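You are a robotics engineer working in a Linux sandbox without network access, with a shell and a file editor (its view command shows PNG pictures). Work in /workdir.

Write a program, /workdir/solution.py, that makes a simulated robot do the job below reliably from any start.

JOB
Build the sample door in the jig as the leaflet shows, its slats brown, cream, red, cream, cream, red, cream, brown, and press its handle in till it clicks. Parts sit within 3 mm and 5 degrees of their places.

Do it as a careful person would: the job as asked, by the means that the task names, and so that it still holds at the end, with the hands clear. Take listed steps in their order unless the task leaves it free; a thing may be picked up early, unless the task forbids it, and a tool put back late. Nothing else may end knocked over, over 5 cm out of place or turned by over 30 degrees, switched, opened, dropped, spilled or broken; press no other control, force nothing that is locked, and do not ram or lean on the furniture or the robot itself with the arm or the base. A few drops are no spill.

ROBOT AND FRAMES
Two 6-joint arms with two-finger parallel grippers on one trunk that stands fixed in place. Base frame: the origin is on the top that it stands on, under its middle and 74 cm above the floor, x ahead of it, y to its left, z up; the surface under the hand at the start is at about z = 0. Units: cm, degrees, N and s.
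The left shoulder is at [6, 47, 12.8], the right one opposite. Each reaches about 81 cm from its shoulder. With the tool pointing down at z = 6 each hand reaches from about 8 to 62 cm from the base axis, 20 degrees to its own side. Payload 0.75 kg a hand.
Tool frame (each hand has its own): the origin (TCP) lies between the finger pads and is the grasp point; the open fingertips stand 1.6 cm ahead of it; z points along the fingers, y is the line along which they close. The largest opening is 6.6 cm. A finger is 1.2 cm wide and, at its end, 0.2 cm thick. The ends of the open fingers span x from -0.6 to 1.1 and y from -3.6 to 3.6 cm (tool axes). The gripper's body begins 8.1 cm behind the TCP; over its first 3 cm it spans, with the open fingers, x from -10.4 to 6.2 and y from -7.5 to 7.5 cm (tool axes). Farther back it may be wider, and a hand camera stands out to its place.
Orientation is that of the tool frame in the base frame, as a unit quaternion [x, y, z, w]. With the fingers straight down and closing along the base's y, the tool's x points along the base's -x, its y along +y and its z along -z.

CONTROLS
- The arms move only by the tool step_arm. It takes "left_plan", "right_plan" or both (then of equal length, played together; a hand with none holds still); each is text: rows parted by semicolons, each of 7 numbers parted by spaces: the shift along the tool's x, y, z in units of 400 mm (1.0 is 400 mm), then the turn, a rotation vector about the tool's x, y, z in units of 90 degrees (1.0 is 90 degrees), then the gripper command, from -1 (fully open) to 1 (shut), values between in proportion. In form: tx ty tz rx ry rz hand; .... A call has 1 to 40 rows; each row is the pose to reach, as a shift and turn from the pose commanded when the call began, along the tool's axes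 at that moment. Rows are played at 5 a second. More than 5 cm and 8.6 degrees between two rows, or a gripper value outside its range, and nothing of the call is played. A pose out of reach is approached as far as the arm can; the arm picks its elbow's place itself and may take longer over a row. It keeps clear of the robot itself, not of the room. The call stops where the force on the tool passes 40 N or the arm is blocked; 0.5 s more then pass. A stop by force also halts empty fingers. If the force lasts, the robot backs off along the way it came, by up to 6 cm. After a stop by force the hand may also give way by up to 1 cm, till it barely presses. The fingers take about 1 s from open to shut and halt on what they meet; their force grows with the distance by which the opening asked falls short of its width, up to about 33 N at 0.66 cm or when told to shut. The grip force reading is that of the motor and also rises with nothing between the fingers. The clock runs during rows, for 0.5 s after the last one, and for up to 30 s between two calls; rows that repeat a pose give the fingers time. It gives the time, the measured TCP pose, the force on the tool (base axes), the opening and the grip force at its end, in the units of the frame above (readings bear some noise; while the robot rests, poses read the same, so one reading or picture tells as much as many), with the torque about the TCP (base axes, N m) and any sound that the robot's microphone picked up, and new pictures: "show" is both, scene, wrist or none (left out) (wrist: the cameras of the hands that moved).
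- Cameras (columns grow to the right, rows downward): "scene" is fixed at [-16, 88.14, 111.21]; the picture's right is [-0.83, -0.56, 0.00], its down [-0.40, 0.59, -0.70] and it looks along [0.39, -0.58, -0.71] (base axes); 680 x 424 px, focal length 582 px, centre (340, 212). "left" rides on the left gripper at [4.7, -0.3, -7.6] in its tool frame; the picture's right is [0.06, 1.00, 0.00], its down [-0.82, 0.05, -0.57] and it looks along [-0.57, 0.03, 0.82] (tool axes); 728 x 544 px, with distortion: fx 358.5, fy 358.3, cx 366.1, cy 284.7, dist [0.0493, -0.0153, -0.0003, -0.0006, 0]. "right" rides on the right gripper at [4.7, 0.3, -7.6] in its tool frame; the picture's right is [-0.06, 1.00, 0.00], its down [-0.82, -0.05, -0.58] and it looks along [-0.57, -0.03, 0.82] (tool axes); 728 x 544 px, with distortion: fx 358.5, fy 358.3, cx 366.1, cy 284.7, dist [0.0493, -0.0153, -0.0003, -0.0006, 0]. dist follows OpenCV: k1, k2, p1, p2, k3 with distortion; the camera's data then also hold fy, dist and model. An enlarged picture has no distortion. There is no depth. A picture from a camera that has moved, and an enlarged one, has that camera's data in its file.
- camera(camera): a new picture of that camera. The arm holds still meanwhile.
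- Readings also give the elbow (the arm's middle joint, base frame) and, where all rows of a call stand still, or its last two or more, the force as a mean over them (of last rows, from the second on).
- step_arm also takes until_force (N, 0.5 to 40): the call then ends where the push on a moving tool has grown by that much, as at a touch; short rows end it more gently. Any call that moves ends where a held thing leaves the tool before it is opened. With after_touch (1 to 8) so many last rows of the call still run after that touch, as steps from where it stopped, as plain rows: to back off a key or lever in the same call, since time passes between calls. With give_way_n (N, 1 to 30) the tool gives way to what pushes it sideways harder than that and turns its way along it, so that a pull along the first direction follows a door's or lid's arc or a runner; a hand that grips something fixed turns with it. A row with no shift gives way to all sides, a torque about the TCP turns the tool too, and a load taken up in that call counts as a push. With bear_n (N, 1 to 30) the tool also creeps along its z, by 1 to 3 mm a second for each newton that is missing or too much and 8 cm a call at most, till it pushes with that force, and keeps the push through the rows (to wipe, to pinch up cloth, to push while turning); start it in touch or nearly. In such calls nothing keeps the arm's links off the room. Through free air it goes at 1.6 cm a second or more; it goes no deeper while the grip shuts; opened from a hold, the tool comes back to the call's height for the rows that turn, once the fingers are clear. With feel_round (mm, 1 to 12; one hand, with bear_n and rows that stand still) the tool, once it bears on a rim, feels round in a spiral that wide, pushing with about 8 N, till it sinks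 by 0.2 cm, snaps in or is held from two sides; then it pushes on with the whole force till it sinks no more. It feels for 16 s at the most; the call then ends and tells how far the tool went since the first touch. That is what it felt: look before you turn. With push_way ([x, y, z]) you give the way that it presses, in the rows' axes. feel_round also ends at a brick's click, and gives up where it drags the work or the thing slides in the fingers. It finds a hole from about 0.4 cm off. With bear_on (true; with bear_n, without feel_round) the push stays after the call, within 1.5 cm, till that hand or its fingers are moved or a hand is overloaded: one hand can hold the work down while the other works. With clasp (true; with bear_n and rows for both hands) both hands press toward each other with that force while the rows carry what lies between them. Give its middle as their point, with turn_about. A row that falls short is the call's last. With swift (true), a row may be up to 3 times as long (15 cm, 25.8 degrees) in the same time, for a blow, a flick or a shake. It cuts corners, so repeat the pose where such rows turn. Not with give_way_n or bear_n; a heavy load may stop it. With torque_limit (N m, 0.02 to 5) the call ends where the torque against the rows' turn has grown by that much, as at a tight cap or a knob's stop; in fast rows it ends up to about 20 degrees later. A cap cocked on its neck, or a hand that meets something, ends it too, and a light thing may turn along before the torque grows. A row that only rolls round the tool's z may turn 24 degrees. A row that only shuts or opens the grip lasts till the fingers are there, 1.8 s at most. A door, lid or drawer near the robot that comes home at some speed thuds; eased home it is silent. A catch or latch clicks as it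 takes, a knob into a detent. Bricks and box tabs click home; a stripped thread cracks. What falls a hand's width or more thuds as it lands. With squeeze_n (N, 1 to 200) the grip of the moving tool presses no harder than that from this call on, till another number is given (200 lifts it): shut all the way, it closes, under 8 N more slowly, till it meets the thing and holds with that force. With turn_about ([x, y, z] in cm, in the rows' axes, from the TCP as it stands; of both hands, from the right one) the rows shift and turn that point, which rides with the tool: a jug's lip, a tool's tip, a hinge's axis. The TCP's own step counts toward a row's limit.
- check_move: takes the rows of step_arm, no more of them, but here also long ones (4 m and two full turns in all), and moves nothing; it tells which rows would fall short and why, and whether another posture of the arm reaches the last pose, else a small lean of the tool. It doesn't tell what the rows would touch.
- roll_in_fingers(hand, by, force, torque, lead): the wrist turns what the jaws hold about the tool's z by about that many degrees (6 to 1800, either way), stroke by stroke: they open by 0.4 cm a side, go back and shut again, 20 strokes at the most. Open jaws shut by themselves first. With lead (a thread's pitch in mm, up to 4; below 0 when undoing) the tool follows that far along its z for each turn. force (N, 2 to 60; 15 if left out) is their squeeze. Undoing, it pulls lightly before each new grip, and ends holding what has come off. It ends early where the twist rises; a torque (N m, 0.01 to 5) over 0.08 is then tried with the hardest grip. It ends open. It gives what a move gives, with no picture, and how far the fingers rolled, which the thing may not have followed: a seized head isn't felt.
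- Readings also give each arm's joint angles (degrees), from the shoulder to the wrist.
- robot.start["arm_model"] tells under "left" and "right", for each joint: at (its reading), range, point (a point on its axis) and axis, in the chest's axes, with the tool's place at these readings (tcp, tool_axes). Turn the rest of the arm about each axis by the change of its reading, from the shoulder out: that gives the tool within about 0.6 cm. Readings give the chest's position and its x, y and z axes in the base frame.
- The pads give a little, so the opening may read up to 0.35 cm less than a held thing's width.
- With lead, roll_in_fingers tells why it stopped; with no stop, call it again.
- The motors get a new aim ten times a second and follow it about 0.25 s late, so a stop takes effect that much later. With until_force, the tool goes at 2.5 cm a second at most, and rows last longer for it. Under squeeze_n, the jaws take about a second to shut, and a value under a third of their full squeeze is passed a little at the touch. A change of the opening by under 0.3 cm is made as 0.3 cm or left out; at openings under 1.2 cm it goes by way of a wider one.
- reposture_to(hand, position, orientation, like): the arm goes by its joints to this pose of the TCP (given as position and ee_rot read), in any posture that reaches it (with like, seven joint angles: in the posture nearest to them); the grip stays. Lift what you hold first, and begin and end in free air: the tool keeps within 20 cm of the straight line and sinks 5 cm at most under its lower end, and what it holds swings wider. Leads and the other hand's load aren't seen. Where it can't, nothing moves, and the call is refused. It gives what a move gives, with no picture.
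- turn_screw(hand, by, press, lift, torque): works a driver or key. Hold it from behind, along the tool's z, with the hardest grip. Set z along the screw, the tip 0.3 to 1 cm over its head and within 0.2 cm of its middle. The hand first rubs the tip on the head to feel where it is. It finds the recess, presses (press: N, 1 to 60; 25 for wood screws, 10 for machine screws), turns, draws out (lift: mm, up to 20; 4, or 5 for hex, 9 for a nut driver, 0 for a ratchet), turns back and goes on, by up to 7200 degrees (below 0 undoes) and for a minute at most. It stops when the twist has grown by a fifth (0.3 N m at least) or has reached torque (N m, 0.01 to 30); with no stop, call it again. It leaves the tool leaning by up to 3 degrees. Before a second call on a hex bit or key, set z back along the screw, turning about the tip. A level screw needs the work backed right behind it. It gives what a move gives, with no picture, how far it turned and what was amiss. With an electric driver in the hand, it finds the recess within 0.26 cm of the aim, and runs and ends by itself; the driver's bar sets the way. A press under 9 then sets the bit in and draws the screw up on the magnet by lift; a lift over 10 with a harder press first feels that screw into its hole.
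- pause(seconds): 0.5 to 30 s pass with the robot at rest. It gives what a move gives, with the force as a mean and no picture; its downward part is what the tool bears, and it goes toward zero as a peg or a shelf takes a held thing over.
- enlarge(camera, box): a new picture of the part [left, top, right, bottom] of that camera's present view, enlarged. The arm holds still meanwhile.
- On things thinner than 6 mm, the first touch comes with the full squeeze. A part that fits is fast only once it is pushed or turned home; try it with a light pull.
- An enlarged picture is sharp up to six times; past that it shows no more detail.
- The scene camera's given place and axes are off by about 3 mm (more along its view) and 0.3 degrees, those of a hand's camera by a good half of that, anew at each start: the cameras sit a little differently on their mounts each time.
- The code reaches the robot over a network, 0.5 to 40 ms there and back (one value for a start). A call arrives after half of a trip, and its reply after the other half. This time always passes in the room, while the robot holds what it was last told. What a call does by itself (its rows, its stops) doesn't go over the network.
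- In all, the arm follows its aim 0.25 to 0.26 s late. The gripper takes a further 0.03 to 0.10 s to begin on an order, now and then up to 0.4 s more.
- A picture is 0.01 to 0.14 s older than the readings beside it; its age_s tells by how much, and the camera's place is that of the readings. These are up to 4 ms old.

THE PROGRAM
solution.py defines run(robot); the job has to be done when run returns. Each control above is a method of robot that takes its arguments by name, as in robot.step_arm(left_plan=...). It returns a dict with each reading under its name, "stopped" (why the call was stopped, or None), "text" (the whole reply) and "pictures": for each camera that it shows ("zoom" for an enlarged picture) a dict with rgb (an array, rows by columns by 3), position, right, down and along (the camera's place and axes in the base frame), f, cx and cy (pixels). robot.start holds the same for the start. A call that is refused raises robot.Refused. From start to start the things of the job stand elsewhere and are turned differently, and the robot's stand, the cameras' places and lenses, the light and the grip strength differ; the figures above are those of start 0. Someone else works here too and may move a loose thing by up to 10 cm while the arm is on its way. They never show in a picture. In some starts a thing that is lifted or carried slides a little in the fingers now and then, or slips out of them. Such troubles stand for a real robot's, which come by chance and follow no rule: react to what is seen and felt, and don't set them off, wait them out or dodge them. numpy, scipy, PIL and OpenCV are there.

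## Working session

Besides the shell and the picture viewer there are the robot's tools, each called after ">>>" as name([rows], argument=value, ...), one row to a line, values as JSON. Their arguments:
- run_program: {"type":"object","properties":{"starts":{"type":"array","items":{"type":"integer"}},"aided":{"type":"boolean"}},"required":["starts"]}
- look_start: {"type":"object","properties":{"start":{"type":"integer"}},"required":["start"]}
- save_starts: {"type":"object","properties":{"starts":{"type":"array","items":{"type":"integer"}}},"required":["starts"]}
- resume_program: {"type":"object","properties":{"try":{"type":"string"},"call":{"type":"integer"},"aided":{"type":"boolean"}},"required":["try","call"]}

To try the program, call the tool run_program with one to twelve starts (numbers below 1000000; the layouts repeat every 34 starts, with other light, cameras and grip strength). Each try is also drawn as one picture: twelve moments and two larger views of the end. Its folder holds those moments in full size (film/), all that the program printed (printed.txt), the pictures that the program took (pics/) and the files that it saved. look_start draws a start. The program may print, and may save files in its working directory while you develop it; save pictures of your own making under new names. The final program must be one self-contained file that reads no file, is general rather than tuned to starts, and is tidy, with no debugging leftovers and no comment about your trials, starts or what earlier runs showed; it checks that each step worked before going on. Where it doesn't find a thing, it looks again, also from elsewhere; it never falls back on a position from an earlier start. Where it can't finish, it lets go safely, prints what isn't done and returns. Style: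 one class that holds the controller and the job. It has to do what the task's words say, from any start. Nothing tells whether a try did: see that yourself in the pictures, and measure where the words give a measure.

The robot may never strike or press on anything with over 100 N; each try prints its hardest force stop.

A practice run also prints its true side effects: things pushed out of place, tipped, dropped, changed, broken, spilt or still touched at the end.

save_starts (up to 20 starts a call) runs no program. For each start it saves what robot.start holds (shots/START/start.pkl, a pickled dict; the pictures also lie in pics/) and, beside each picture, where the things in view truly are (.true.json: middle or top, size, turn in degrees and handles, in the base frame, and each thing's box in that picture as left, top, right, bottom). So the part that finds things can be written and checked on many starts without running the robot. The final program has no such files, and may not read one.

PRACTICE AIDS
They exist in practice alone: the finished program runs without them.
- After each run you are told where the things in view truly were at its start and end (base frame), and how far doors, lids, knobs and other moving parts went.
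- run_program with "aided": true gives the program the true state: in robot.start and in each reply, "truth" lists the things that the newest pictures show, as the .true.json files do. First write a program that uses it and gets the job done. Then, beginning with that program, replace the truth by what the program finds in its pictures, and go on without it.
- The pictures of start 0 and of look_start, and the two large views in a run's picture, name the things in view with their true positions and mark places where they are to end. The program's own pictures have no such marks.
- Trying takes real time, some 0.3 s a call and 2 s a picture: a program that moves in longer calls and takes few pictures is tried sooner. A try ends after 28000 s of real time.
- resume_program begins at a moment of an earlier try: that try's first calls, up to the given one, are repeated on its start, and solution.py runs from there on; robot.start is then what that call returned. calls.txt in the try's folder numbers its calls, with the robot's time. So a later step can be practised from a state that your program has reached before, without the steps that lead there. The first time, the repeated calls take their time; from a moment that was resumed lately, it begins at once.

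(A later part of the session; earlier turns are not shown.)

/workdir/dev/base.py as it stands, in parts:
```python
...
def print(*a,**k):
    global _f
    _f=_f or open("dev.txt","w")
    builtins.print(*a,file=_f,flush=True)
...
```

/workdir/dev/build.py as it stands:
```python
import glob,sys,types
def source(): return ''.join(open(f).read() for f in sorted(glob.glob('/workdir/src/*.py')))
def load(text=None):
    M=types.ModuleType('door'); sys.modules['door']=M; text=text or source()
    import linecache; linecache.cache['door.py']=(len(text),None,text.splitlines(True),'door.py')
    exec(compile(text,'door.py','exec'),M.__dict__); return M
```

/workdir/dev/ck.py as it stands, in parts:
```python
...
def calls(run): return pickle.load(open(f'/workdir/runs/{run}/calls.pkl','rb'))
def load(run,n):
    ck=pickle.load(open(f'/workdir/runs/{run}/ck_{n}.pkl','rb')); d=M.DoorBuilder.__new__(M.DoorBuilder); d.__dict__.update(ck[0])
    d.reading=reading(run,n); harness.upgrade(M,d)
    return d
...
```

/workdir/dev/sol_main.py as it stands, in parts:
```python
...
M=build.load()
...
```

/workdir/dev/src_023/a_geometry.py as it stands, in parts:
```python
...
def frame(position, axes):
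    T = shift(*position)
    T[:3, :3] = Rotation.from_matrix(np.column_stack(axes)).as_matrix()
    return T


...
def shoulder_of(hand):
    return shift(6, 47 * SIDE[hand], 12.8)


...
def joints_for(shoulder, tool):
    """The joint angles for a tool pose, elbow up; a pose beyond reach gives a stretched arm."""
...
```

```bash
cd /workdir; cat src/g_seat.py
```

```text
    # ------------------------------------------------------------ seating a part

    def place_for(self, step):
        kind = STEPS[step][0]
        if kind == "stile":
            return self.jig.pose @ turn("z", 180 * step) @ shift(POCKET_MIDDLE, 0, POCKET_FLOOR + 12) @ turn("y", -90)
        below = DECK + sum(2 * SHAPES[kind].half[2] for kind, _ in STEPS[2:step])
        return self.jig.pose @ shift(0, 0, below + (HANDLE_RISE if kind == "handle" else SHAPES[kind].half[2]))

    def door_axes(self, position):
        return frame(position, self.jig.pose[:3, :3].T)

    def door_play(self, scale=1.0):
        """Puts the stiles and the upper bars in their places for a fit; gives them, the jig and the play they have."""
        parts, freedoms = self.built[:2] + self.built[2:][-2:], []
        for part in parts:
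            part.pose = part.place
            if part.kind == "stile":
                about, play = (*part.place[:2, 3], POCKET_FLOOR), [0.03, 0.04, 0.05, 0.4 * scale, 0.4 * scale, 1]
            else:
                about, play = part.place[:3, 3], [0.1 * scale, 0.12 * scale, 0.03, 1, 0.1, 0.5]
            freedoms.append(freedom([part], self.door_axes(about), play))
        return [self.jig, *parts], freedoms

    def mouth(self, part, place):
        """The frame in the middle of the opening that takes a part, as it was last seen."""
        if part.kind == "stile":
            return frame((*place[:2, 3], POCKET_TOP), [-place[:3, 2], np.cross(place[:3, 2], [0, 0, 1]), [0, 0, 1]])
        if part.kind == "handle":
            middle, along = carry(self.built[-1].pose, [(0, 0, 1.5)])[0], self.built[-1].pose[:3, 0]
        else:
            ends = [carry(stile.pose, [(12 * np.sign(stile.pose[2, 0]), 0, 1.2)])[0] for stile in self.built[:2]]
            middle, along = np.mean(ends, 0), ends[0] - ends[1]
        along = unit(along * (1, 1, 0)) * np.sign(along @ self.jig.pose[:3, 0])
        return frame(middle, [along, np.cross([0, 0, 1], along), [0, 0, 1]])

    def watch(self, part, seating, points):
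        """Brings the held part over its place, and the other hand to where its camera sees these points."""
        hand, watcher = seating.hand, OTHER[seating.hand]
        side, rows = np.array([0, SIDE[watcher], 0]), [0, len(seating.joints) // 2, -1]
        toward, distance = 0.7 * side + (0, 0, 0.75), 26
        if part.kind == "stile":
            toward, distance = side + (0, 0, 0.8), 24
        elif part.kind == "handle":
            toward, distance = 0.7 * side + (-0.35, 0, 0.6), 20
        avoid = [pair for joints in seating.joints[rows] for pair in self.arm_boxes(hand, joints, seating.grasp.width)]
        swept = [(pose, part.shape.bounds) for pose in seating.route[rows]]
        joints = self.viewpoint(watcher, points, toward, distance, avoid=avoid, glass=swept, without=self.built + [self.jig])
        if joints is None:
            raise Setback(f"there is no view of the {part.kind}'s place")
        self.arms[watcher].opening = OPEN
        with suppress(Setback):
            self.go(watcher, joints)
        self.go(hand, self.solve(hand, seating.route[0] @ inverse(part.grasp)))
        if abs(self.joints(watcher) - joints).max() > 4:
            self.go(watcher, joints)

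    def sight_at_door(self, hand, points, leeway):
        pose = self.sight_held(hand, leeway, self.take_picture(OTHER[hand], points), *self.door_play())
        if pose is None:
            raise Setback(f"the {self.arms[hand].held.kind} isn't made out over the door")
        return pose

    def carry_through(self, hand, poses, pace=0.25):
        """Takes the held part through these poses; False if the arm was stopped."""
        return self.glide(hand, np.array(poses) @ inverse(self.arms[hand].held.grasp), pace)

    def thread(self, part, seating):
        """Works the held part into its opening and sees that it is in.

        The fits are closer than the arms can aim. So the part comes in tilted, one corner first: that corner slides
        over the rim till it drops in and is caught by the far wall, which then guides the rest.
        """
        hand, way = seating.hand, ENTRIES.get(part.kind, ENTRIES["rail"])
        mouth = self.mouth(part, seating.place)
        upright = frame((0, 0, 0), (inverse(mouth) @ seating.place)[:3, :3].round().T)
        foot = shift(0, 0, abs(upright[2, :3]) @ -part.shape.bounds[0]) @ upright
        points = carry(mouth, way.sights)
        self.watch(part, seating, points)
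        window = carry(mouth, corners(way.window))

        def poses(keys):
            along, across, up, pitch, roll = np.array(keys, float).T
            return (self.mouth(part, seating.place) @ shift(along, across, up) @ shift(*way.corner, 0) @ turn("y", pitch)
                    @ turn("x", -roll) @ shift(*-np.array(way.corner), 0) @ foot)

        for attempt in range(4):
            self.sight_at_door(hand, window, 1.0)
            hover = poses([way.keys[0]])[0]
            self.carry_through(hand, [shift(0, 0, 0.8) @ hover, hover], 0.7)
            self.settle(hand, hover @ inverse(part.grasp))
            self.sight_at_door(hand, window, 0.3)
            self.carry_through(hand, poses(np.array(way.keys[1:]) * (1, 1 + 0.25 * attempt, 1, 1, 1)))
            pose = inverse(self.mouth(part, seating.place)) @ self.sight_at_door(hand, window, 0.6)
            ends = carry(pose @ inverse(foot), [(way.corner[0], 0, 0), (-way.corner[0], 0, 0)])
            if ends[:, 2].max() < -way.depth and abs(ends[:, 1]).max() < 0.3:
                return
            self.glide(hand, [shift(0, 0, 1.6 - way.keys[-1][2]) @ self.tool(hand)], 0.5)
        raise Setback(f"the {part.kind} doesn't go in")

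    def seat(self, part, seating):
        """Threads the held part in, lets it down and lets go of it.

        The lowest rail has to slide the last bit by itself and jams if it tilts, so the fingers leave it briskly and
        with hardly any play.
        """
        hand, arm = seating.hand, self.arms[seating.hand]
        self.clicked, lowest = False, len(self.built) == 2
        self.thread(part, seating)
        if part.kind == "stile":
            foot = self.mouth(part, seating.place) @ shift(0, 0, POCKET_FLOOR - POCKET_TOP)
            self.carry_through(hand, [foot @ shift(out, 0, up) @ turn("y", -lean) @ inverse(foot) @ seating.place
                                      for out, up, lean in ((0.25, 3.2, 3), (0.25, 1.2, 3), (0.05, 0.6, 1), (0, 0, 0))], 0.4)
        elif part.kind != "handle":
            self.carry_through(hand, seating.route[-1:], 0.8)
        self.grip(hand, part.hold.width + (0.06 if lowest else 1.6 if part.kind == "stile" else 0.6))
        part.pose = part.place = seating.place
        part.hand, arm.held = hand, None
        self.built.append(part)
        free, away = self.retreat(part, self.tool(hand))
        self.glide(hand, [free], 3.6 if lowest else 0.9)
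        arm.opening = OPEN
        self.glide(hand, [free, away])

    def sight_built(self, view, guesses):
        """Finds the newest part of the door in a view; gives how far its two ends stand over their places, or None."""
        part, fits = self.built.pop(), []
        for guess in guesses:
            bodies, freedoms = self.door_play()
            seen = Record(shape=part.shape, pose=guess)
            play = [0.06, 0.15, 0.5, 0.5, 0.5, 1] if part.kind == "stile" else [0.05, 0.13, 0.5, 1.5, 2.5, 0.6]
            free = freedom([seen], self.door_axes(guess[:3, 3]), play)
            others = [other for other in self.things() if not among(other, bodies)]
            fit_edges([view], [seen, *bodies], others, [free, self.camera_freedom(view), *freedoms])
            ends = carry(seen.pose, part.shape.bounds * (1, 0, 0)) - carry(part.place, part.shape.bounds * (1, 0, 0))
            if seen.shown >= 10 and seen.found > 0.72 and ends[:, 2].min() > -0.4:
                fits.append(Record(merit=seen.found - 0.05 * (ends[:, 2].max() > 0.3), pose=seen.pose, camera=view.pose,
                                   heights=ends[:, 2]))
                if fits[-1].merit > 0.85:
                    break
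        self.door_play()
        self.built.append(part)
        if not fits:
            return None
        best = max(fits, key=lambda fit: fit.merit)
        part.pose, view.pose = best.pose, best.camera
        return best.heights

    def hangs(self, part):
        """The poses in which a part may have come to rest on its way down, lowest first."""
        about = self.door_axes(part.place[:3, 3])
        if part.kind in ("stile", "handle"):
            return [shift(0, 0, rise) @ part.place for rise in np.arange(0, 6 if part.kind == "stile" else 1, 0.9)]
        return [shift(0, 0, rise + abs(tilt) / 7.2) @ about @ turn("y", tilt) @ inverse(about) @ part.place
                for rise in np.arange(0, DOOR_TOP + 2.5 - about[2, 3], 1.3) for tilt in (0, 8, -8, 16, -16)]

    def press(self, part, point, travel):
        """Presses down on a point of a built part with shut fingers, till it clicks or stands firm."""
        across, along, twist = np.array(list(itertools.product(range(-80, 81, 10), range(-60, 61, 10), range(0, 360, 90)))).T
        tools = (self.door_axes(point) @ turn("x", across) @ turn("y", along) @ turn("x", 180) @ turn("z", twist)
                 @ shift(-0.6, 0, -1.6))
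        force = 33 if part.kind == "handle" else 18
        heights, options = shift(0, 0, np.array([3.5, 1, -travel, -travel - 2.5]))[:, None], []
        for hand in HANDS:
            joints = self.solve(hand, heights @ tools)
            room = slack(joints).min(0)
            cost = abs(across) / 12 + abs(along) / 25 + 40 / np.maximum(room, 1) + (twist % 180 == 0)
            chosen = np.nonzero((room > 5) & (abs(np.diff(joints, axis=0)).max((0, 2)) < 20))[0]
            gaps = self.gap_meter(hand, self.room([part]), 0)
            options += itertools.islice(((cost[k], hand, k, joints[:3, k]) for k in chosen[np.argsort(cost[chosen])]
                                         if gaps(joints[:3, k]).min() > 0.4), 1)
        if not options:
            raise Setback(f"no hand gets at the {part.kind} to press it")
        _, hand, k, joints = min(options)
        self.arms[hand].opening = OPEN
        self.go(hand, joints[0], joints)
        view, tool = self.take_picture(hand), inverse(part.pose) @ tools[k]
        seen = self.sight_built(view, [part.pose]) is not None
        tool = self.camera_pose(hand, view.read) @ inverse(view.pose) @ part.pose @ tool if seen else tools[k]
        self.grip(hand, 0)
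        self.glide(hand, [shift(0, 0, 0.8) @ tool], 0.8)
        self.settle(hand, shift(0, 0, 0.8) @ tool)
        resting, self.clicked = self.reading[hand + "_force"][2], False
        for down in np.arange(0, travel + 7, 0.5):
            went = self.glide(hand, [shift(0, 0, -down) @ tool], 0.25)
            push, sunk = abs(self.reading[hand + "_force"][2] - resting), tool[2, 3] - self.tool(hand)[2, 3]
            self.trace("press", down, push, sunk, self.clicked)
            if self.clicked or not went or push > force or sunk > travel + 1.2:
                break
        self.glide(hand, [shift(0, 0, 3.5) @ tool], 0.8)

    def confirm(self):
        """Sees that the newest part sits in its place, and presses it down where it stands high or has to click."""
        part = self.built[-1]
        hand, presses, misses = part.hand, 0, 0
        heights = self.sight_built(self.take_picture(hand), [part.place])
        if heights is not None and heights.max() > 0.22 and part.kind != "handle":
            heights = None
        while presses < 5:
            if heights is not None:
                if heights.max() < (0.35 if presses else 0.22) and (self.clicked or part.kind != "handle"):
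                    part.pose, self.confirmed = part.place, len(self.built)
                    return
                top = part.pose[:3, 3] + (0, 0, abs(part.place[2, :3]) @ part.shape.half)
                if part.kind not in ("stile", "handle"):
                    top += part.pose[:3, 0] * np.clip(10 * (heights[1] - heights[0]), -4.5, 4.5)
                self.press(part, top, max(top[2] - part.place[2, 3] - abs(part.place[2, :3]) @ part.shape.half, 0))
                presses += 1
            points = carry(part.pose, corners(part.shape.bounds + [[-1], [1]]))
            view = self.look_from(hand, points, (-1, 0.5 * SIDE[hand], 0.6), 26, without=self.built + [self.jig])
            heights = view and self.sight_built(view, self.hangs(part))
            if heights is None:
                hand, misses = OTHER[hand], misses + 1
            if misses >= 4:
                self.forget(self.built.pop(), part.place[:3, 3], 14)
                raise Setback(f"the {part.kind} isn't in the door")
        raise Stuck(f"the {part.kind} doesn't go home")

    def sight_leans(self, views):
        """Fits the door and its jig in these views; gives how far each stile's top is off its place, in the jig's axes."""
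        bodies, freedoms = self.door_play(2.5)
        others = [other for other in self.things() if not among(other, bodies)]
        if views:
            fit_edges(views, bodies, others, [*map(self.camera_freedom, views), *freedoms])
        if not views or self.jig.shown < 40 or min(body.found for body in bodies[:3]) < 0.6:
            raise Setback("the door isn't made out in its jig")
        offs = [(stile.pose - stile.place) @ (11 * stile.place[2, 0], 0, 0, 1) for stile in self.built[:2]]
        return (np.array(offs) @ self.jig.pose)[:, :2]

    def straighten(self, number, lean):
        """Takes a leaning stile by its top and sets it upright, which takes the bars along."""
        stile, hand, opening = self.built[number], HANDS[number], 4.0
        tools = np.array([stile.place @ grasp.pose for grasp in grasps_for("stile")
                          if grasp.side == 2 and grasp.spot * stile.place[2, 0] > 7])
        joints = self.solve(hand, tools @ shift(0, 0, -np.array([7, 3, 0]))[:, None])
        gaps = self.gap_meter(hand, self.room([stile]), opening)(joints).reshape(3, -1).min(0)
        merit = np.minimum(slack(joints).min(0), 20) + 10 * tools[:, 2, 0] - 100 * (gaps < 0.5)
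        if merit.max() < 12:
            raise Setback("no hand gets at the leaning stile")
        self.go(hand, joints[0, merit.argmax()], joints[:, merit.argmax()])
        views = [self.take_picture(hand), self.take_picture(OTHER[hand])]
        self.sight_leans(views)
        tool = self.camera_pose(hand, views[0].read) @ inverse(views[0].pose) @ tools[merit.argmax()]
        self.arms[hand].opening = opening
        try:
            if not self.glide(hand, [tool @ shift(0, 0, -4), tool], 0.9) or not self.settle(hand, tool):
                raise Setback(f"the {hand} hand doesn't get to the leaning stile")
            self.grip(hand, 0)
            across = self.sight_leans([self.take_picture(eye) for eye in HANDS])[number, 1]
            self.trace("straighten", lean, across, self.tool(hand)[:3, 3])
            self.settle(hand, shift(*self.jig.pose[:3, :2] @ (-0.9 * lean[0], -0.9 * across)) @ self.tool(hand), 0.05)
            self.trace("moved", self.tool(hand)[:3, 3])
        finally:
            self.grip(hand, opening)
            self.glide(hand, [tool @ shift(0, 0, -7)])

    def square(self):
        """Measures how upright the stiles stand, since the jig leaves them and the bars some play, and sets them right."""
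        points = carry(self.jig.pose, corners(box(12, 2, (3, DOOR_TOP))))
        for attempt in range(6):
            try:
                views = [self.look_from(hand, points, (-1, 0.7 * SIDE[hand], 0.7), 33, without=self.built + [self.jig])
                         for hand in HANDS]
                leans = self.sight_leans([view for view in views if view])
                self.trace("leans", leans.ravel())
                worst = length(leans).argmax()
                if length(leans[worst]) < 0.16 + 0.01 * attempt:
                    print(f"The tops of the stiles are within {10 * length(leans[worst]):.1f} mm of their places.")
                    return
                self.straighten(worst, leans[worst])
            except Setback as trouble:
                print(f"Squaring the door: {trouble}.")
        raise Stuck("the door isn't seen to stand upright")

    # ------------------------------------------------------------ the job

    def advance(self):
        """Does the next thing that the next part needs: picking it up, handing it over, seating it or checking it."""
        step, hand = len(self.built), self.holder()
        if self.confirmed < step:
            return self.confirm()
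        place = self.place_for(step)
        if hand is None and not self.surveyed:
            self.search_bench(lambda: not self.missing(), 10)
            self.surveyed = True
        if hand is None:
            return self.make_room() or self.take(*STEPS[step], place)
        part = self.arms[hand].held
        self.sight_held(hand, 1.0)
        if (part.kind, part.stuff) != STEPS[step]:
            return self.put_down(hand)
        seatings = self.good_seatings(hand, part, place, [self.true_grasp(part)])
        if seatings:
            return self.seat(part, seatings[0])
        plan = self.plan_handover(hand, part, self.true_grasp(part), place)
        return self.hand_over(hand, *plan) if plan else self.put_down(hand)

    def withdraw(self, hand):
        """Backs a hand out of a tight spot by the straight line that leaves it the most room."""
        arm, tool = self.arms[hand], self.tool(hand)
        gaps = self.gap_meter(hand, self.room() + self.other_arm(hand), held=arm.held)
        if gaps(self.joints(hand))[0] > 2:
            return
        up, back, options = np.array([0, 0, 1.0]), -tool[:3, 2], []
        for way in [up] if arm.held else [back, unit(back + up)]:
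            for far in (2, 4, 6):
                joints = self.solve(hand, shift(*np.outer(way, np.linspace(0.5, far, 8))) @ tool)
                if slack(joints).min() > 0:
                    options.append((np.minimum(gaps(joints), 2.5).sum() + (way is back), shift(*way * far) @ tool))
        if options:
            if arm.adrift:
                self.anchor(hand)
            self.glide(hand, [max(options, key=lambda option: option[0])[1]], 0.8)

    def recover(self):
        """After a setback: notes a part that has left the hand, and gets both hands into free air."""
        hand = self.holder()
        if hand:
            self.grip(hand, 0)
            part = self.arms[hand].held
            if self.width(hand) < part.hold.width - 0.45:
                self.arms[hand].held = None
                self.forget(part, self.tool(hand)[:3, 3], 14)
        for hand in sorted(HANDS, key=lambda hand: self.arms[hand].held is not None):
            self.withdraw(hand)

    def finish(self):
        """Lays down what is still held and takes both hands away from the door."""
        for hand in HANDS:
            with suppress(Setback):
                self.withdraw(hand)
                if self.arms[hand].held:
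                    self.put_down(hand)
            with suppress(Setback):
                self.go(hand, PARKED[hand])

    def build(self):
        tries = Counter()
        try:
            self.survey()
            while self.confirmed < len(STEPS):
                tries[self.confirmed] += 1
                if tries[self.confirmed] > 45:
                    raise Stuck(f"the {STEPS[self.confirmed][0]} can't be brought into its place")
                try:
                    self.advance()
                except Setback as trouble:
                    print(f"Part {self.confirmed + 1}: {trouble}.")
                    tries[self.confirmed] += 2
                    with suppress(Setback):
                        self.recover()
            print("The door is built and its handle has clicked in.")
            self.square()
        except (Setback, Stuck) as trouble:
            left = ", ".join(f"{stuff} {kind}" for kind, stuff in STEPS[self.confirmed:])
            print(f"Not done: {trouble}." + (f" Not in place: {left}." if left else ""))
        self.finish()

    def trace(self, *args):
        pass


def run(robot):
    DoorBuilder(robot).build()
```

```bash
cd /workdir; cat dev/harness.py; cat dev/ck.py; cat dev/lg.sh; cat solution.py; ls runs/023_start41 | head -20
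```

```text
import sys,os,time,pickle,builtins,traceback,numpy as np
sys.path.insert(0,'/workdir/dev')
import build
np.set_printoptions(suppress=True,linewidth=220,precision=2)
class Wrap:
    def __init__(s,robot):
        s._r=robot; s.start=robot.start; s.Refused=robot.Refused; s.n=0; s.calls=[]; s.truth=robot.start.get('truth'); s.time=0; s.real=0
    def __getattr__(s,name):
        f=getattr(s._r,name)
        def call(**k):
            t=time.time(); r=f(**k); s.n+=1; s.real+=time.time()-t; s.time=r.get('time_s',s.time)
            if r.get('truth'): s.truth=r['truth']
            s.calls.append((s.n,name,k,{a:b for a,b in r.items() if a!='pictures'})); return r
        return call
LOG=None
def log(*a):
    global LOG
    LOG=LOG or open('dev.txt','w'); builtins.print(*a,file=LOG,flush=True)
def truth_things(w):
    t=w.truth
    return t['things'] if isinstance(t,dict) else t
def parts_from_truth(M,things):
    out=[]; fx=[]
    for t in things:
        n=t['name']; x,y,z=t['centre']; T=M.shift(x,y,0)@M.turn('z',t['yaw'])
        if n=='leaflet':
            fx=[(T@M.turn('z',180)@M.shift(0,9.6,0)@M.turn('x',27),M.box(21.5,(-15,0.2),(0,30))),(np.eye(4),M.box((x+10,100),100,(0,100)))]; continue
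        kind='slat' if 'slat' in n else 'slotted rail' if 'slotted' in n else 'rail' if 'rail' in n else 'stile' if 'stile' in n else 'handle'
        sh=M.SHAPES[kind]
        T=T@M.shift(0,0,sh.half[2]) if kind not in('stile','handle') else T@M.shift(0,0,.95)@M.turn('z',90)@M.turn('x',-90) if kind=='stile' else T@M.shift(0,0,.68)@M.turn('x',92)
        out.append(M.Record(kind=kind,wood=n.split()[0] if kind=='slat' else 'brass' if kind=='handle' else 'oak',shape=sh,pose=T))
    return out,fx
def places(M,jig):
    out=[('stile','oak',jig@M.turn('z',a)@M.shift(M.POCKET_MIDDLE,0,12.82)@M.turn('y',-90)) for a in(0,180)]; z=3.
    for k,w in[('rail','oak')]+[('slat',w) for w in'walnut maple cherry maple'.split()]+[('rail','oak')]+[('slat',w) for w in'maple cherry maple walnut'.split()]+[('slotted rail','oak')]:
        h=M.SHAPES[k].half[2]; out.append((k,w,jig@M.shift(0,0,z+h))); z+=2*h
    return out+[('handle','brass',jig@M.shift(0,0,z+1.05))]
import cv2,show
def instrument(M,w):
    """logs fits and steps"""
    fit=M.fit_edges; M.NFIT=0; os.makedirs('fits',exist_ok=True)
    def fit_edges(views,bodies,others,freedoms,*a,**k):
        M.NFIT+=1; tones=[v.tone for v in views]
        if M.SAVE:
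            big=[{k:v.__dict__.pop(k) for k in('tone','tints','edges','free') if k in v.__dict__} for v in views]
            blob=pickle.dumps((views,bodies,others,freedoms))
            for v,t in zip(views,big): v.__dict__.update(t)
        t=time.time(); r=fit(views,bodies,others,freedoms,*a,**k)
        log(f'  fit {M.NFIT} call {w.n}',' '.join(f'{b.shown:.0f}:{b.found:.2f}' for b in bodies),'|',' '.join(str(f.step) for f in freedoms[:M.NSTEP]),'%.1fs'%(time.time()-t))
        fresh=M.LASTFIT!=w.n; M.LASTFIT=w.n
        if M.SAVE and fresh and bodies[0].found<0.8 and bodies[0].shown>0: open(f'fits/{M.NFIT:03d}.pkl','wb').write(blob)
        if M.SAVE and (fresh or bodies[0].found>0.6): cv2.imwrite(f'fits/{M.NFIT:03d}.jpg',np.hstack([cv2.resize(show.overlay(M,v,bodies,others),(728,544)) for v in views]))
        return r
    M.fit_edges=fit_edges; M.SAVE=True; M.NSTEP=3; M.LASTFIT=-1
    def wrap(name,after=None):
        f=getattr(M.DoorBuilder,name)
        def g(s,*a,**k):
            if not after: log(name,[x if isinstance(x,str) else getattr(x,'kind','') for x in a if isinstance(x,str) or hasattr(x,'kind')],'call',w.n,'t',w.time,'real',round(w.real))
            n=w.n; r=f(s,*a,**k)
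            if after: after(s,r,w.n-n,*a)
            return r
        setattr(M.DoorBuilder,name,g)
    for n in('inspect','pick','hand_over','watch','confirm','press','put_down','finish','straighten','square','step_aside'): wrap(n)
    M.DoorBuilder.trace=lambda s,*a: log('  trace',*[np.round(x,2) if isinstance(x,(float,list,np.ndarray)) else x for x in a])
    M.print=lambda *a: (log('PRINT',*a),builtins.print(*a))
    wrap('sight_built',lambda s,r,n,*a: log('  heights',r))
    adv=M.DoorBuilder.advance
    def advance(s): checkpoint(s,w,str(w.n),quiet=True); log('STEP',len(s.built),s.holder(),'call',w.n,'t',w.time); adv(s)
    M.DoorBuilder.advance=advance
    def settled(s,r,n,h,tool,*a): d,an=M.apart(s.tool(h),tool); log(f'  settle {h[0]} {r} n={n} {d:.2f} {an:.2f}')
    wrap('settle',settled)
    wrap('grip',lambda s,r,n,h,o: log(f'  grip {h[0]} {o:.1f} -> {s.width(h)} F {s.reading[h+"_grip_force"]} n={n}'))
    def sent(s,r,n,h,*a):
        if not r: log('  STOP',h,'call',w.n,s.read_joints(h).round(),s.tool(h)[:3,3].round(),s.reading['stopped'],[l for l in s.reading['text'].split('\n') if l and not l.startswith(('left_','right_','chest','time','stops so far')) and 'joints allow a turn' not in l])
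        else:
            l=[l for l in s.reading['text'].split('\n') if l and not l.startswith(('left_','right_','chest','time','stops so far')) and 'joints allow a turn' not in l]
            if l: log('  note',l)
    wrap('send',sent)
def checkpoint(d,w,name,extra=None,quiet=False):
    st={k:v for k,v in d.__dict__.items() if k not in('robot','reading','probe','start','survey')}; pickle.dump((st,extra,w.n),open(f'ck_{name}.pkl','wb'))
    if not quiet: log('CHECKPOINT',name,'call',w.n)
def restore(d,path):
    st,extra,n=pickle.load(open(path,'rb')); d.__dict__.update(st); return extra
def true_parts(M,st):
    import json
    return parts_from_truth(M,json.load(open(f'/workdir/shots/{st%34}/pics/000_scene.true.json'))['things'])[0]
def compare(M,d,T):
    out=[]; used=set(); E=[]
    for t in T:
        stuff={'walnut':'brown','maple':'cream','cherry':'red'}.get(t.wood,t.wood)
        p=min(d.loose,key=lambda p:M.length(p.pose[:2,3]-t.pose[:2,3]),default=None); e=p.pose[:2,3]-t.pose[:2,3] if p else np.array([99,99])
        if M.length(e)>4: out.append(f'MISSED {t.kind} {stuff} {t.pose[:2,3]}'); continue
        used.add(id(p)); E.append([*e,p.rank])
        if (p.kind,p.stuff)!=(t.kind,stuff): out.append(f'WRONG {t.kind} {stuff} as {p.kind} {p.stuff} {t.pose[:2,3]} r{p.rank:.2f}')
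        elif p.kind in('stile','handle') and p.pose[:3,2]@t.pose[:3,2]<0: out.append(f'FLIP {p.kind}')
    out+=[f'EXTRA {p.kind} {p.stuff} {p.pose[:2,3]} r{p.rank:.2f}' for p in d.loose if id(p) not in used]
    E=np.array(E).reshape(-1,3); m=np.median(E[:,:2],0)
    return f'offset {m} worst {M.length(E[:,:2]-m).max(initial=0):.1f} minrank {E[:,2].min(initial=9):.2f} '+'; '.join(out)
def keep_views(M):
    f=M.DoorBuilder.take_picture; V=[]
    def g(s,*a,**k):
        v=f(s,*a,**k); V.append(M.Record(**{a:b for a,b in v.__dict__.items() if a!='tone'})); return v
    M.DoorBuilder.take_picture=g; return V
def main(M,robot,resume=None,save=True,tweak=None):
    w=Wrap(robot); instrument(M,w); M.SAVE=save; st=int(os.getcwd().split('start')[-1].split('_')[0])
    try:
        if resume:
            ck=pickle.load(open(f'/workdir/runs/{resume[0]}/ck_{resume[1]}.pkl','rb')); d=M.DoorBuilder.__new__(M.DoorBuilder); d.__dict__.update(ck[0]); d.robot=w; d.reading=robot.start; w.n=ck[2]; d.survey=lambda:None
            upgrade(M,d)
            if tweak: tweak(d)
        else:
            d=M.DoorBuilder(w); sv=d.survey
            def survey(): sv(); log('SURVEY',w.time,d.jig.pose[:2,3],compare(M,d,true_parts(M,st)),list(d.fixtures))
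            d.survey=survey
        d.build()
    except Exception: log(traceback.format_exc())
    log('end',w.time,round(w.real)); pickle.dump(w.calls,open('calls.pkl','wb'))
def upgrade(M,d):
    for t in d.things()+[a.held for a in d.arms.values() if a.held]: t.shape=M.SHAPES[t.kind]
    d.__dict__.setdefault('confirmed',len(d.built)); d.__dict__.setdefault('clicked',False); d.__dict__.setdefault('surveyed',True)
    for a in d.arms.values():
        if a.held:
            a.held.__dict__.setdefault('in_hand',a.held.grasp); a.held.hold.__dict__.setdefault('margin',1); a.held.hold.__dict__.setdefault('middle',M.grasps_for(a.held.kind)[0].middle)
import pickle,numpy as np,sys,glob
sys.path.insert(0,'/workdir/dev'); import build,harness; M=build.load()
np.set_printoptions(suppress=True,precision=2,linewidth=200)
def calls(run): return pickle.load(open(f'/workdir/runs/{run}/calls.pkl','rb'))
def load(run,n):
    ck=pickle.load(open(f'/workdir/runs/{run}/ck_{n}.pkl','rb')); d=M.DoorBuilder.__new__(M.DoorBuilder); d.__dict__.update(ck[0])
    d.reading=reading(run,n); harness.upgrade(M,d)
    return d
def reading(run,n): return [r for m,name,k,r in calls(run) if m<=n and 'left_position' in r][-1]
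#!/bin/bash
# lg.sh run [from call] [to call] : compact log
grep -v "^  fit\|^  settle\|^  grip\|stops so far: [0-9]*, the hardest at [0-9]* N'\]$" /workdir/runs/$1/dev.txt | cut -c1-230 | sed -e 's/ real [0-9]*//' | awk '/^STEP/{printf "\n%s |",$0;next}{gsub(/ t [0-9.]+/,"");printf " %s;",$0}'; echo
import sys; sys.path.insert(0,'/workdir/dev')
from harness import *
M=build.load()
def run(robot): main(M,robot)
calls.pkl
calls.txt
ck_114.pkl
ck_115.pkl
ck_123.pkl
ck_140.pkl
ck_160.pkl
ck_161.pkl
ck_170.pkl
ck_184.pkl
ck_200.pkl
ck_201.pkl
ck_213.pkl
ck_231.pkl
ck_247.pkl
ck_263.pkl
ck_264.pkl
ck_274.pkl
ck_288.pkl
ck_307.pkl
```

```bash
cd /workdir; dev/lg.sh 023_start47 | head -80
```

```text
 step_aside ['left'] call 24; SURVEY 100.4 [31.31 -0.06] offset [0.35 0.  ] worst 0.4 minrank 1.12 FLIP stile ['leaflet', 'stand'];
STEP 0 None call 53 t 100.4 | pick ['slat'] call 53;
STEP 0 left call 63 t 113.5 | put_down ['left'] call 64;
STEP 0 None call 69 t 123.0 | inspect ['stile'] call 69;
STEP 0 None call 71 t 128.3 | pick ['stile'] call 71;   STOP right call 78 [  9. -10. 146.   3.  42.  33.] [ 28. -43.   2.] stopped in row 1 (right hand): the force on the tool passed its limit at 46 N (the readings are from after the stop); the commanded pose is now the measured one; PRINT Part 1: the right hand doesn't get to the stile.;
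STEP 0 None call 80 t 141.7 | inspect ['stile'] call 80;
STEP 0 None call 82 t 145.1 | pick ['stile'] call 82;
STEP 0 right call 91 t 158.2 | hand_over ['right'] call 92;
STEP 0 left call 110 t 184.1 | watch ['stile'] call 111;
STEP 1 None call 130 t 209.7 | confirm [] call 130;   heights [-0. -0.];
STEP 1 None call 131 t 209.7 | inspect ['stile'] call 131;
STEP 1 None call 133 t 214.2 | pick ['stile'] call 133;   STOP right call 142 [  2.   9. 133.  16.  72.  18.] [ 25. -41.   1.] stopped in row 1 (right hand): the force on the tool passed its limit at 44 N (the readings are from after the stop); the commanded pose is now the measured on; PRINT Part 2: the right hand doesn't get to the stile.;
STEP 1 None call 145 t 230.0 | inspect ['stile'] call 145;
STEP 1 None call 147 t 233.5 | pick ['stile'] call 147;   STOP right call 158 [  2.   9. 133.  17.  72.  18.] [ 25. -41.   2.] stopped in row 1 (right hand): the force on the tool passed its limit at 44 N (the readings are from after the stop); the commanded pose is now the measured on;
STEP 1 right call 161 t 250.0 | watch ['stile'] call 162;
STEP 2 None call 177 t 272.3 | confirm [] call 177;   heights [-0.04 -0.04];
STEP 2 None call 178 t 272.3 | pick ['rail'] call 178;
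STEP 2 right call 188 t 289.0 | hand_over ['right'] call 189; step_aside ['left'] call 189;
STEP 2 left call 205 t 317.5 | watch ['rail'] call 206;
STEP 3 None call 225 t 345.1 | confirm [] call 225;   heights [-0.08 -0.  ];
STEP 3 None call 226 t 345.1 | pick ['slat'] call 226;
STEP 3 left call 237 t 361.1 | hand_over ['left'] call 238;
STEP 3 right call 256 t 383.7 | watch ['slat'] call 257;
STEP 4 None call 283 t 425.6 | confirm [] call 283;   heights [0.06 0.08];
STEP 4 None call 284 t 425.6 | pick ['slat'] call 284;
STEP 4 left call 298 t 445.1 | hand_over ['left'] call 299; step_aside ['right'] call 299;
STEP 4 right call 314 t 475.4 | watch ['slat'] call 315;
STEP 5 None call 329 t 502.1 | confirm [] call 329;   heights [0.14 0.07];
STEP 5 None call 330 t 502.1 | pick ['slat'] call 330;
STEP 5 left call 343 t 518.1 | hand_over ['left'] call 344; step_aside ['right'] call 344;
STEP 5 right call 360 t 548.0 | watch ['slat'] call 361;
STEP 6 None call 375 t 572.0 | confirm [] call 375;   heights [-0.17 -0.15];
STEP 6 None call 376 t 572.0 | pick ['slat'] call 376;
STEP 6 left call 390 t 588.0 | hand_over ['left'] call 391;
STEP 6 right call 408 t 609.5 | watch ['slat'] call 409;
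STEP 7 None call 423 t 635.5 | confirm [] call 423;   heights [-0.02  0.07];
STEP 7 None call 424 t 635.5 | pick ['rail'] call 424;
STEP 7 left call 436 t 656.1 | hand_over ['left'] call 437;
STEP 7 right call 450 t 675.2 | watch ['rail'] call 451;
STEP 8 None call 466 t 699.8 | confirm [] call 466;   heights [-0.19 -0.04];
STEP 8 None call 467 t 699.8 | inspect ['slat'] call 467;
STEP 8 None call 469 t 705.9 | pick ['slat'] call 469;
STEP 8 left call 485 t 725.0 | hand_over ['left'] call 486;   STOP left call 487 [-63. -13. 123.  18.  46.  32.] [26. 17. 16.] stopped in row 6 (left hand): the held thing left the tool; the commanded pose is now the measured one ['stopped in row 6 (left hand): the held thing left the tool; PRINT Part 9: the left arm was stopped on its way.;
STEP 8 None call 489 t 728.9 | pick ['slat'] call 492;
STEP 8 left call 500 t 743.8 | hand_over ['left'] call 501; step_aside ['right'] call 501;
STEP 8 right call 519 t 774.1 | watch ['slat'] call 520;
STEP 9 None call 536 t 799.5 | confirm [] call 536;   heights [-0.06 -0.19];
STEP 9 None call 537 t 799.5 | pick ['slat'] call 537;
STEP 9 left call 549 t 816.6 | hand_over ['left'] call 550; step_aside ['right'] call 550;
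STEP 9 right call 566 t 846.3 | watch ['slat'] call 567;
STEP 10 None call 584 t 874.1 | confirm [] call 584;   heights [-0.15 -0.22];
STEP 10 None call 585 t 874.1 | pick ['slat'] call 585;
STEP 10 left call 598 t 888.5 | watch ['slat'] call 599;
STEP 11 None call 617 t 921.4 | confirm [] call 617;   heights [0.04 0.08];
STEP 11 None call 618 t 921.4 | pick ['slat'] call 618; PRINT Part 12: the slat isn't where it was.;
STEP 11 None call 624 t 932.3 | pick ['slat'] call 626;
STEP 11 left call 635 t 946.4 | hand_over ['left'] call 636;
STEP 11 right call 651 t 966.7 | watch ['slat'] call 652;
STEP 12 None call 668 t 989.9 | confirm [] call 668;   heights [-0.04 -0.04];
STEP 12 None call 669 t 989.9 | pick ['slotted rail'] call 669;
STEP 12 right call 679 t 1006.6 | hand_over ['right'] call 680;
STEP 12 left call 694 t 1023.8 | watch ['slotted rail'] call 695;
STEP 13 None call 710 t 1046.9 | confirm [] call 710;   heights [ 0.04 -0.08];
STEP 13 None call 711 t 1046.9 | inspect ['handle'] call 711;
STEP 13 None call 713 t 1052.2 | pick ['handle'] call 713;
STEP 13 right call 723 t 1067.7 | watch ['handle'] call 724;
STEP 14 None call 738 t 1096.3 | confirm [] call 738;   heights [0.09 0.05]; press ['handle'] call 739;   heights [ 0.18 -0.  ];   trace press 0.0 4.2 -0.2 False;   trace press 0.5 6.1 -0.17 False;   trace press 1.0 8.0 -0.15 False;   trace press 1.5 10.0 -0.13 False;   trace press 2.0 11.5 -0.11 False;   trace press 2.5 14.3 -0.09 False;   trace press 3.0 16.4 -0.08 False;   trace press 3.5 18.6 -0.05 False;   note ['heard: snap'];   trace press 4.0 21.8 0.07 True;   heights [-0.   -0.04]; PRINT The door is built and its handle has clicked in.; square [] call 760;   trace leans [ 0.34 -0.07  0.04 -0.09]; straighten [] call 764;   STOP left call 765 [-68. -10.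 145.  33.  85.  12.] [21. 40.  9.] None ["left hand out of reach, approached as far as the arm can: row 19 (row 19: the arm would meet the robot's body; short by 1.1 cm and 5.0 degrees)"]; PRINT Squaring the door: the left arm was stopped on its way.;   trace leans [ 0.35 -0.07  0.02 -0.08]; straighten [] call 770;   trace straighten [ 0.35 -0.07] -0.27 [31.43  9.69 20.34];   trace moved [31.2   9.42 20.34];   trace leans [ 0.06 -0.03 -0.06 -0.13]; PRINT The tops of the stiles are within 1.5 mm of their places.; finish [] call 790; end 1177.3 1796;
```

```bash
cd /workdir; cat > dev/t1.py <<'E'
from ck import *
run='023_start47'
C=calls(run)
for n,name,k,r in C:
    if 71<=n<=80 or 133<=n<=144:
        if 'right_position' in r:
            print(n,name,len(k.get('right_plan','').split(';')),r['right_position'],r['right_force'],r['right_torque'],r['right_grip_width'],np.round(r['right_joint angles']),r['stopped'])
        else: print(n,name)
E
cd dev; python t1.py; grep -n "fit\|settle" ../runs/023_start47/dev.txt | sed -n 1,200p | awk '$0~/call (7[0-9]|13[0-9]|14[0-4]) /' ; ls ../runs/023_start47/pics | head -80 | tr '\n' ' '; cat ../shots/13/pics/000_scene.true.json | python -c "
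import json,sys
for t in json.load(sys.stdin)['things']: print(t['name'],t['centre'],t['yaw'])"
```

```text
71 camera
72 step_arm 11 [27.65, -42.5, 11.04] [1.2, 0.1, 0.3] [0.03, 0.03, -0.02] 6.59 [ 12. -21.   0. 134.   0.  67.  37.] None
73 enlarge
74 step_arm 6 [27.33, -42.65, 3.86] [0.4, -0.9, 1.9] [-0.01, 0.05, 0.02] 5.5 [ 10. -14.   0. 145.   3.  47.  33.] None
75 step_arm 1 [27.59, -42.73, 3.92] [-1.3, 0.4, -1.1] [-0.01, -0.06, 0.0] 5.5 [  9. -14.   0. 144.   3.  48.  32.] None
76 enlarge
77 step_arm 4 [27.62, -42.7, 1.78] [-7.0, -2.2, 23.5] [-0.55, 0.62, -0.06] 5.54 [  9. -10.   0. 146.   3.  42.  33.] None
78 step_arm 1 [27.62, -42.7, 1.79] [-1.9, -2.0, 9.6] [-0.25, 0.22, -0.01] 5.54 [  9. -10.   0. 146.   3.  42.  33.] stopped in row 1 (right hand): the force on the tool passed its limit at 46 N (the readings are from after the stop); the commanded pose is now the measured one
79 reposture_to 1 [27.23, -42.79, 1.79] [0.3, 0.3, -1.7] [0.0, -0.04, -0.02] 5.5 [  9. -10.   0. 146.   3.  43.  33.] None
80 step_arm 8 [27.71, -42.88, 7.6] [0.6, -0.1, -2.0] [0.0, -0.05, -0.01] 5.5 [  9. -20.   0. 141.   3.  57.  33.] None
133 camera
134 step_arm 11 [29.3, -43.27, 9.02] [-1.1, -0.2, -0.5] [0.07, 0.03, 0.01] 6.59 [ -2.   6.   0. 118.  13.  90.  20.] None
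135 enlarge
136 step_arm 6 [25.76, -41.67, 3.62] [0.7, -0.2, 1.0] [-0.02, 0.06, 0.01] 5.5 [  1.   8.   0. 129.  15.  77.  18.] None
137 enlarge
138 step_arm 4 [24.57, -41.11, 1.68] [4.0, -2.9, 14.5] [-0.23, 0.14, 0.27] 5.47 [  2.   9.   0. 133.  16.  72.  17.] None
139 step_arm 1 [24.6, -41.1, 1.68] [3.1, -2.6, 18.6] [-0.31, 0.14, 0.41] 5.5 [  2.   9.   0. 133.  16.  72.  17.] None
140 step_arm 1 [24.6, -41.11, 1.67] [6.1, -3.7, 28.0] [-0.29, 0.29, 0.45] 5.5 [  2.   9.   0. 133.  16.  72.  17.] None
141 step_arm 1 [24.6, -41.11, 1.67] [6.6, -5.1, 32.3] [-0.37, 0.35, 0.51] 5.5 [  2.   9.   0. 133.  16.  72.  17.] None
142 step_arm 1 [24.6, -41.1, 1.68] [0.6, -0.6, 7.1] [-0.19, 0.06, 0.05] 5.5 [  2.   9.   0. 133.  16.  72.  18.] stopped in row 1 (right hand): the force on the tool passed its limit at 44 N (the readings are from after the stop); the commanded pose is now the measured one
143 step_arm 1 [24.6, -41.1, 1.69] [-0.6, -0.9, 2.9] [-0.06, 0.0, -0.04] 5.5 [  2.   9.   0. 133.  16.  72.  18.] None
144 reposture_to 1 [24.41, -41.08, 1.84] [1.2, 0.7, -1.9] [0.02, -0.06, -0.04] 5.5 [  2.   9.   0. 133.  16.  72.  18.] None
42:  fit 28 call 73 22:0.82 | [-0.01 -0.05  0.06  0.01 -0.02 -0.  ] [-0.14  0.07  0.    0.01  0.01  0.18] 0.0s
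43:  fit 29 call 73 41:0.98 | [-0.    0.04 -0.04 -0.01 -0.   -0.01] [ 0.09 -0.01 -0.39  2.46 -2.66  0.15] 0.0s
45:  fit 30 call 76 21:1.00 | [-0.01 -0.01  0.11  0.03  0.    0.02] [-0.04  0.01  0.   -0.02  0.    0.01] 0.0s
77:  fit 41 call 131 15:1.00 65:0.91 | [ 0.05  0.01 -0.    0.09  0.09 -0.17] [ 0.13 -0.01 -0.14 -0.02 -0.05  0.03] 0.0s
83:  fit 42 call 135 29:1.00 | [ 0.05 -0.02 -0.13 -0.05 -0.    0.03] [ 0.   -0.03 -0.    0.01  0.01  0.13] 0.0s
85:  fit 43 call 137 18:1.00 | [ 0.01  0.01 -0.03 -0.09  0.01  0.01] [ 0.    0.   -0.    0.01  0.02 -0.06] 0.1s
000_left.json 000_left.png 000_right.json 000_right.png 000_scene.json 000_scene.png 003_left.json 003_left.png 006_left.json 006_left.png 008_left.json 008_left.png 011_left.json 011_left.png 013_left.json 013_left.png 019_left.json 019_left.png 022_right.json 022_right.png 025_right.json 025_right.png 027_right.json 027_right.png 030_right.json 030_right.png 037_right.json 037_right.png 039_left.json 039_left.png 042_right.json 042_right.png 044_left.json 044_left.png 047_right.json 047_right.png 050_right.json 050_right.png 052_left.json 052_left.png 055_right.json 055_right.png 057_left.json 057_left.png 060_left.json 060_left.png 062_right.json 062_right.png 065_left.json 065_left.png 067_right.json 067_right.png 070_zoom.json 070_zoom.png 073_zoom.json 073_zoom.png 080_left.json 080_left.png 083_left.json 083_left.png 089_right.json 089_right.png 091_zoom.json 091_zoom.png 095_zoom.json 095_zoom.png 102_right.json 102_right.png 104_zoom.json 104_zoom.png 108_zoom.json 108_zoom.png 113_right.json 113_right.png 117_right.json 117_right.png 122_left.json 122_left.png 123_right.json 123_right.png grooved oak stile [25.6, -27.3, 1.0] -89.0
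grooved oak stile [25.4, -41.5, 1.0] -114.0
plain oak rail [15.5, 7.4, 1.5] -165.0
walnut slat [28.0, 28.7, 0.8] -91.0
maple slat [15.6, 20.1, 0.8] -74.0
cherry slat [39.4, 28.0, 0.8] -96.0
maple slat [44.8, 19.3, 0.8] 86.0
plain oak rail [-6.2, -20.0, 1.5] -68.0
maple slat [43.2, -0.4, 0.8] 146.0
cherry slat [4.9, 23.8, 0.8] -128.0
maple slat [23.2, 24.2, 0.8] 80.0
walnut slat [33.4, 25.3, 0.8] -80.0
slotted oak rail [30.5, -20.2, 1.5] 4.0
brass carrying handle [9.3, -9.9, 0.7] -114.0
leaflet [57.4, 33.0, 13.3] -90.0
```

```bash
cd /workdir; cat > dev/t2.py <<'E'
from ck import *
import os
rows=[]
for run in sorted(os.listdir('/workdir/runs')):
    if not os.path.exists(f'/workdir/runs/{run}/calls.pkl'): continue
    for n,name,k,r in calls(run):
        if name!='step_arm': continue
        h='left' if 'left_plan' in k else 'right'
        T=M.frame(r[h+'_position'],M.Rotation.from_quat(r[h+'_ee_rot']).as_matrix().T)
        body="robot's body" in r['text']
        other=[l for l in r['text'].split('\n') if 'out of reach' in l]
        if other and not body: print(run,n,other)
        rows.append((run,n,h,T,body,r[h+'_grip_width'],other))
pickle.dump(rows,open('/tmp/rows.pkl','wb'))
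print(len(rows))
for run,n,h,T,body,w,o in rows:
    if body:
        q=M.joints_for(M.shoulder_of(h),T); print(run,n,h,q.round(),T[:3,3],w,o[0][-60:])
E
cd dev; python t2.py
```

```text
8798
023_start41 356 right [ 98. -28. 150.  -1.  58. -55.] [  3.89 -30.43   6.29] 4.18 ould meet the robot's body; short by 0.7 cm and 0.0 degrees)
023_start41 360 right [ 98. -28. 150.  -1.  57. -55.] [  3.95 -30.39   6.11] 4.18 ould meet the robot's body; short by 1.3 cm and 0.0 degrees)
023_start41 365 right [ 97. -28. 150.  -1.  57. -56.] [  4.01 -30.4    6.14] 4.18 ould meet the robot's body; short by 1.3 cm and 0.0 degrees)
023_start41 370 right [ 98. -27. 150.  -1.  57. -55.] [  3.94 -30.34   6.02] 4.18 ould meet the robot's body; short by 1.2 cm and 0.0 degrees)
023_start41 375 right [ 97. -28. 150.  -0.  57. -56.] [  3.96 -30.42   6.07] 4.18 ould meet the robot's body; short by 1.3 cm and 0.0 degrees)
023_start41 380 right [ 98. -28. 150.  -0.  57. -55.] [  3.89 -30.37   6.04] 4.18 ould meet the robot's body; short by 1.3 cm and 0.0 degrees)
023_start41 385 right [ 97. -27. 150.  -0.  57. -56.] [  3.98 -30.33   5.96] 4.18 ould meet the robot's body; short by 1.1 cm and 0.0 degrees)
023_start41 390 right [ 97. -28. 150.  -0.  58. -56.] [  3.96 -30.46   6.18] 4.18 ould meet the robot's body; short by 0.4 cm and 0.0 degrees)
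023_start41 395 right [ 97. -28. 150.  -0.  58. -56.] [  4.02 -30.43   6.2 ] 4.18 ould meet the robot's body; short by 0.4 cm and 0.0 degrees)
023_start41 400 right [ 97. -28. 150.  -0.  57. -56.] [  3.88 -30.36   6.15] 4.18 ould meet the robot's body; short by 1.3 cm and 0.0 degrees)
023_start41 405 right [ 97. -28. 150.  -0.  57. -56.] [  3.99 -30.31   6.06] 4.18 ould meet the robot's body; short by 1.3 cm and 0.0 degrees)
023_start41 410 right [ 97. -28. 150.  -0.  57. -56.] [  3.93 -30.32   6.02] 4.18 ould meet the robot's body; short by 1.3 cm and 0.0 degrees)
023_start41 415 right [ 97. -28. 150.  -0.  58. -57.] [  3.97 -30.34   6.29] 4.18 ould meet the robot's body; short by 0.5 cm and 0.0 degrees)
023_start41 419 right [ 97. -28. 150.   0.  57. -56.] [  3.92 -30.34   5.98] 4.18 ould meet the robot's body; short by 1.1 cm and 0.0 degrees)
023_start41 424 right [ 97. -28. 150.   0.  58. -57.] [  3.96 -30.37   6.14] 4.18 ould meet the robot's body; short by 0.4 cm and 0.0 degrees)
023_start45 654 right [  38.  -23.  149.    1.   56. -120.] [ 19.56 -36.18   5.05] 2.29 ould meet the robot's body; short by 1.0 cm and 0.0 degrees)
023_start46 330 left [-83. -34. 151.   1.  60.  79.] [ 8.33 31.45  7.21] 3.6 ould meet the robot's body; short by 1.0 cm and 0.0 degrees)
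023_start46 334 left [-82. -34. 151.   1.  60.  80.] [ 8.41 31.44  7.09] 3.6 ould meet the robot's body; short by 0.8 cm and 0.0 degrees)
023_start46 338 left [-82. -34. 151.   1.  60.  80.] [ 8.53 31.59  7.26] 3.6 ould meet the robot's body; short by 1.0 cm and 0.0 degrees)
023_start46 342 left [-83. -34. 151.   1.  60.  79.] [ 8.36 31.56  7.18] 3.6 ould meet the robot's body; short by 0.9 cm and 0.0 degrees)
023_start46 346 left [-82. -33. 151.   1.  60.  80.] [ 8.46 31.49  7.02] 3.6 ould meet the robot's body; short by 0.7 cm and 0.0 degrees)
023_start46 350 left [-83. -34. 151.   2.  60.  79.] [ 8.43 31.57  7.18] 3.6 ould meet the robot's body; short by 1.0 cm and 0.0 degrees)
023_start46 354 left [-82. -33. 151.   1.  60.  80.] [ 8.51 31.5   7.01] 3.6 ould meet the robot's body; short by 0.8 cm and 0.0 degrees)
023_start46 358 left [-83. -33. 151.   1.  60.  79.] [ 8.44 31.46  6.96] 3.6 ould meet the robot's body; short by 0.7 cm and 0.0 degrees)
023_start46 362 left [-82. -33. 151.   1.  60.  80.] [ 8.42 31.5   6.92] 3.6 ould meet the robot's body; short by 0.8 cm and 0.0 degrees)
023_start46 366 left [-82. -32. 151.   1.  60.  80.] [ 8.43 31.45  6.91] 3.6 ould meet the robot's body; short by 0.8 cm and 0.0 degrees)
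023_start46 370 left [-82. -32. 151.   1.  60.  80.] [ 8.45 31.57  6.86] 3.6 ould meet the robot's body; short by 0.8 cm and 0.0 degrees)
023_start46 374 left [-82. -32. 151.   1.  59.  80.] [ 8.52 31.41  6.62] 3.6 ould meet the robot's body; short by 1.3 cm and 0.0 degrees)
023_start46 378 left [-82. -32. 151.   1.  60.  80.] [ 8.56 31.5   6.87] 3.6 ould meet the robot's body; short by 0.7 cm and 0.0 degrees)
023_start46 382 left [-82. -32. 151.   1.  60.  80.] [ 8.41 31.48  6.8 ] 3.6 ould meet the robot's body; short by 0.6 cm and 0.0 degrees)
023_start46 386 left [-82. -32. 151.   1.  60.  80.] [ 8.59 31.49  6.78] 3.6 ould meet the robot's body; short by 0.6 cm and 0.0 degrees)
023_start47 765 left [-68. -10. 145.  33.  85.  12.] [20.3  40.45  9.26] 6.59 ould meet the robot's body; short by 1.1 cm and 5.0 degrees)
023_start48 656 right [ 71. -29. 138.   7. 117.   6.] [  5.39 -41.85  18.56] 6.58 ould meet the robot's body; short by 0.6 cm and 1.0 degrees)
023_start48 683 right [ 69. -32. 138.  10. 113.  28.] [  4.86 -40.7   17.88] 6.58 ould meet the robot's body; short by 0.5 cm and 2.0 degrees)
023_start52 53 right [ 31. -44. 141.   5. 105.  96.] [ 10.11 -42.34  16.44] 6.6 ould meet the robot's body; short by 1.2 cm and 3.0 degrees)
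```

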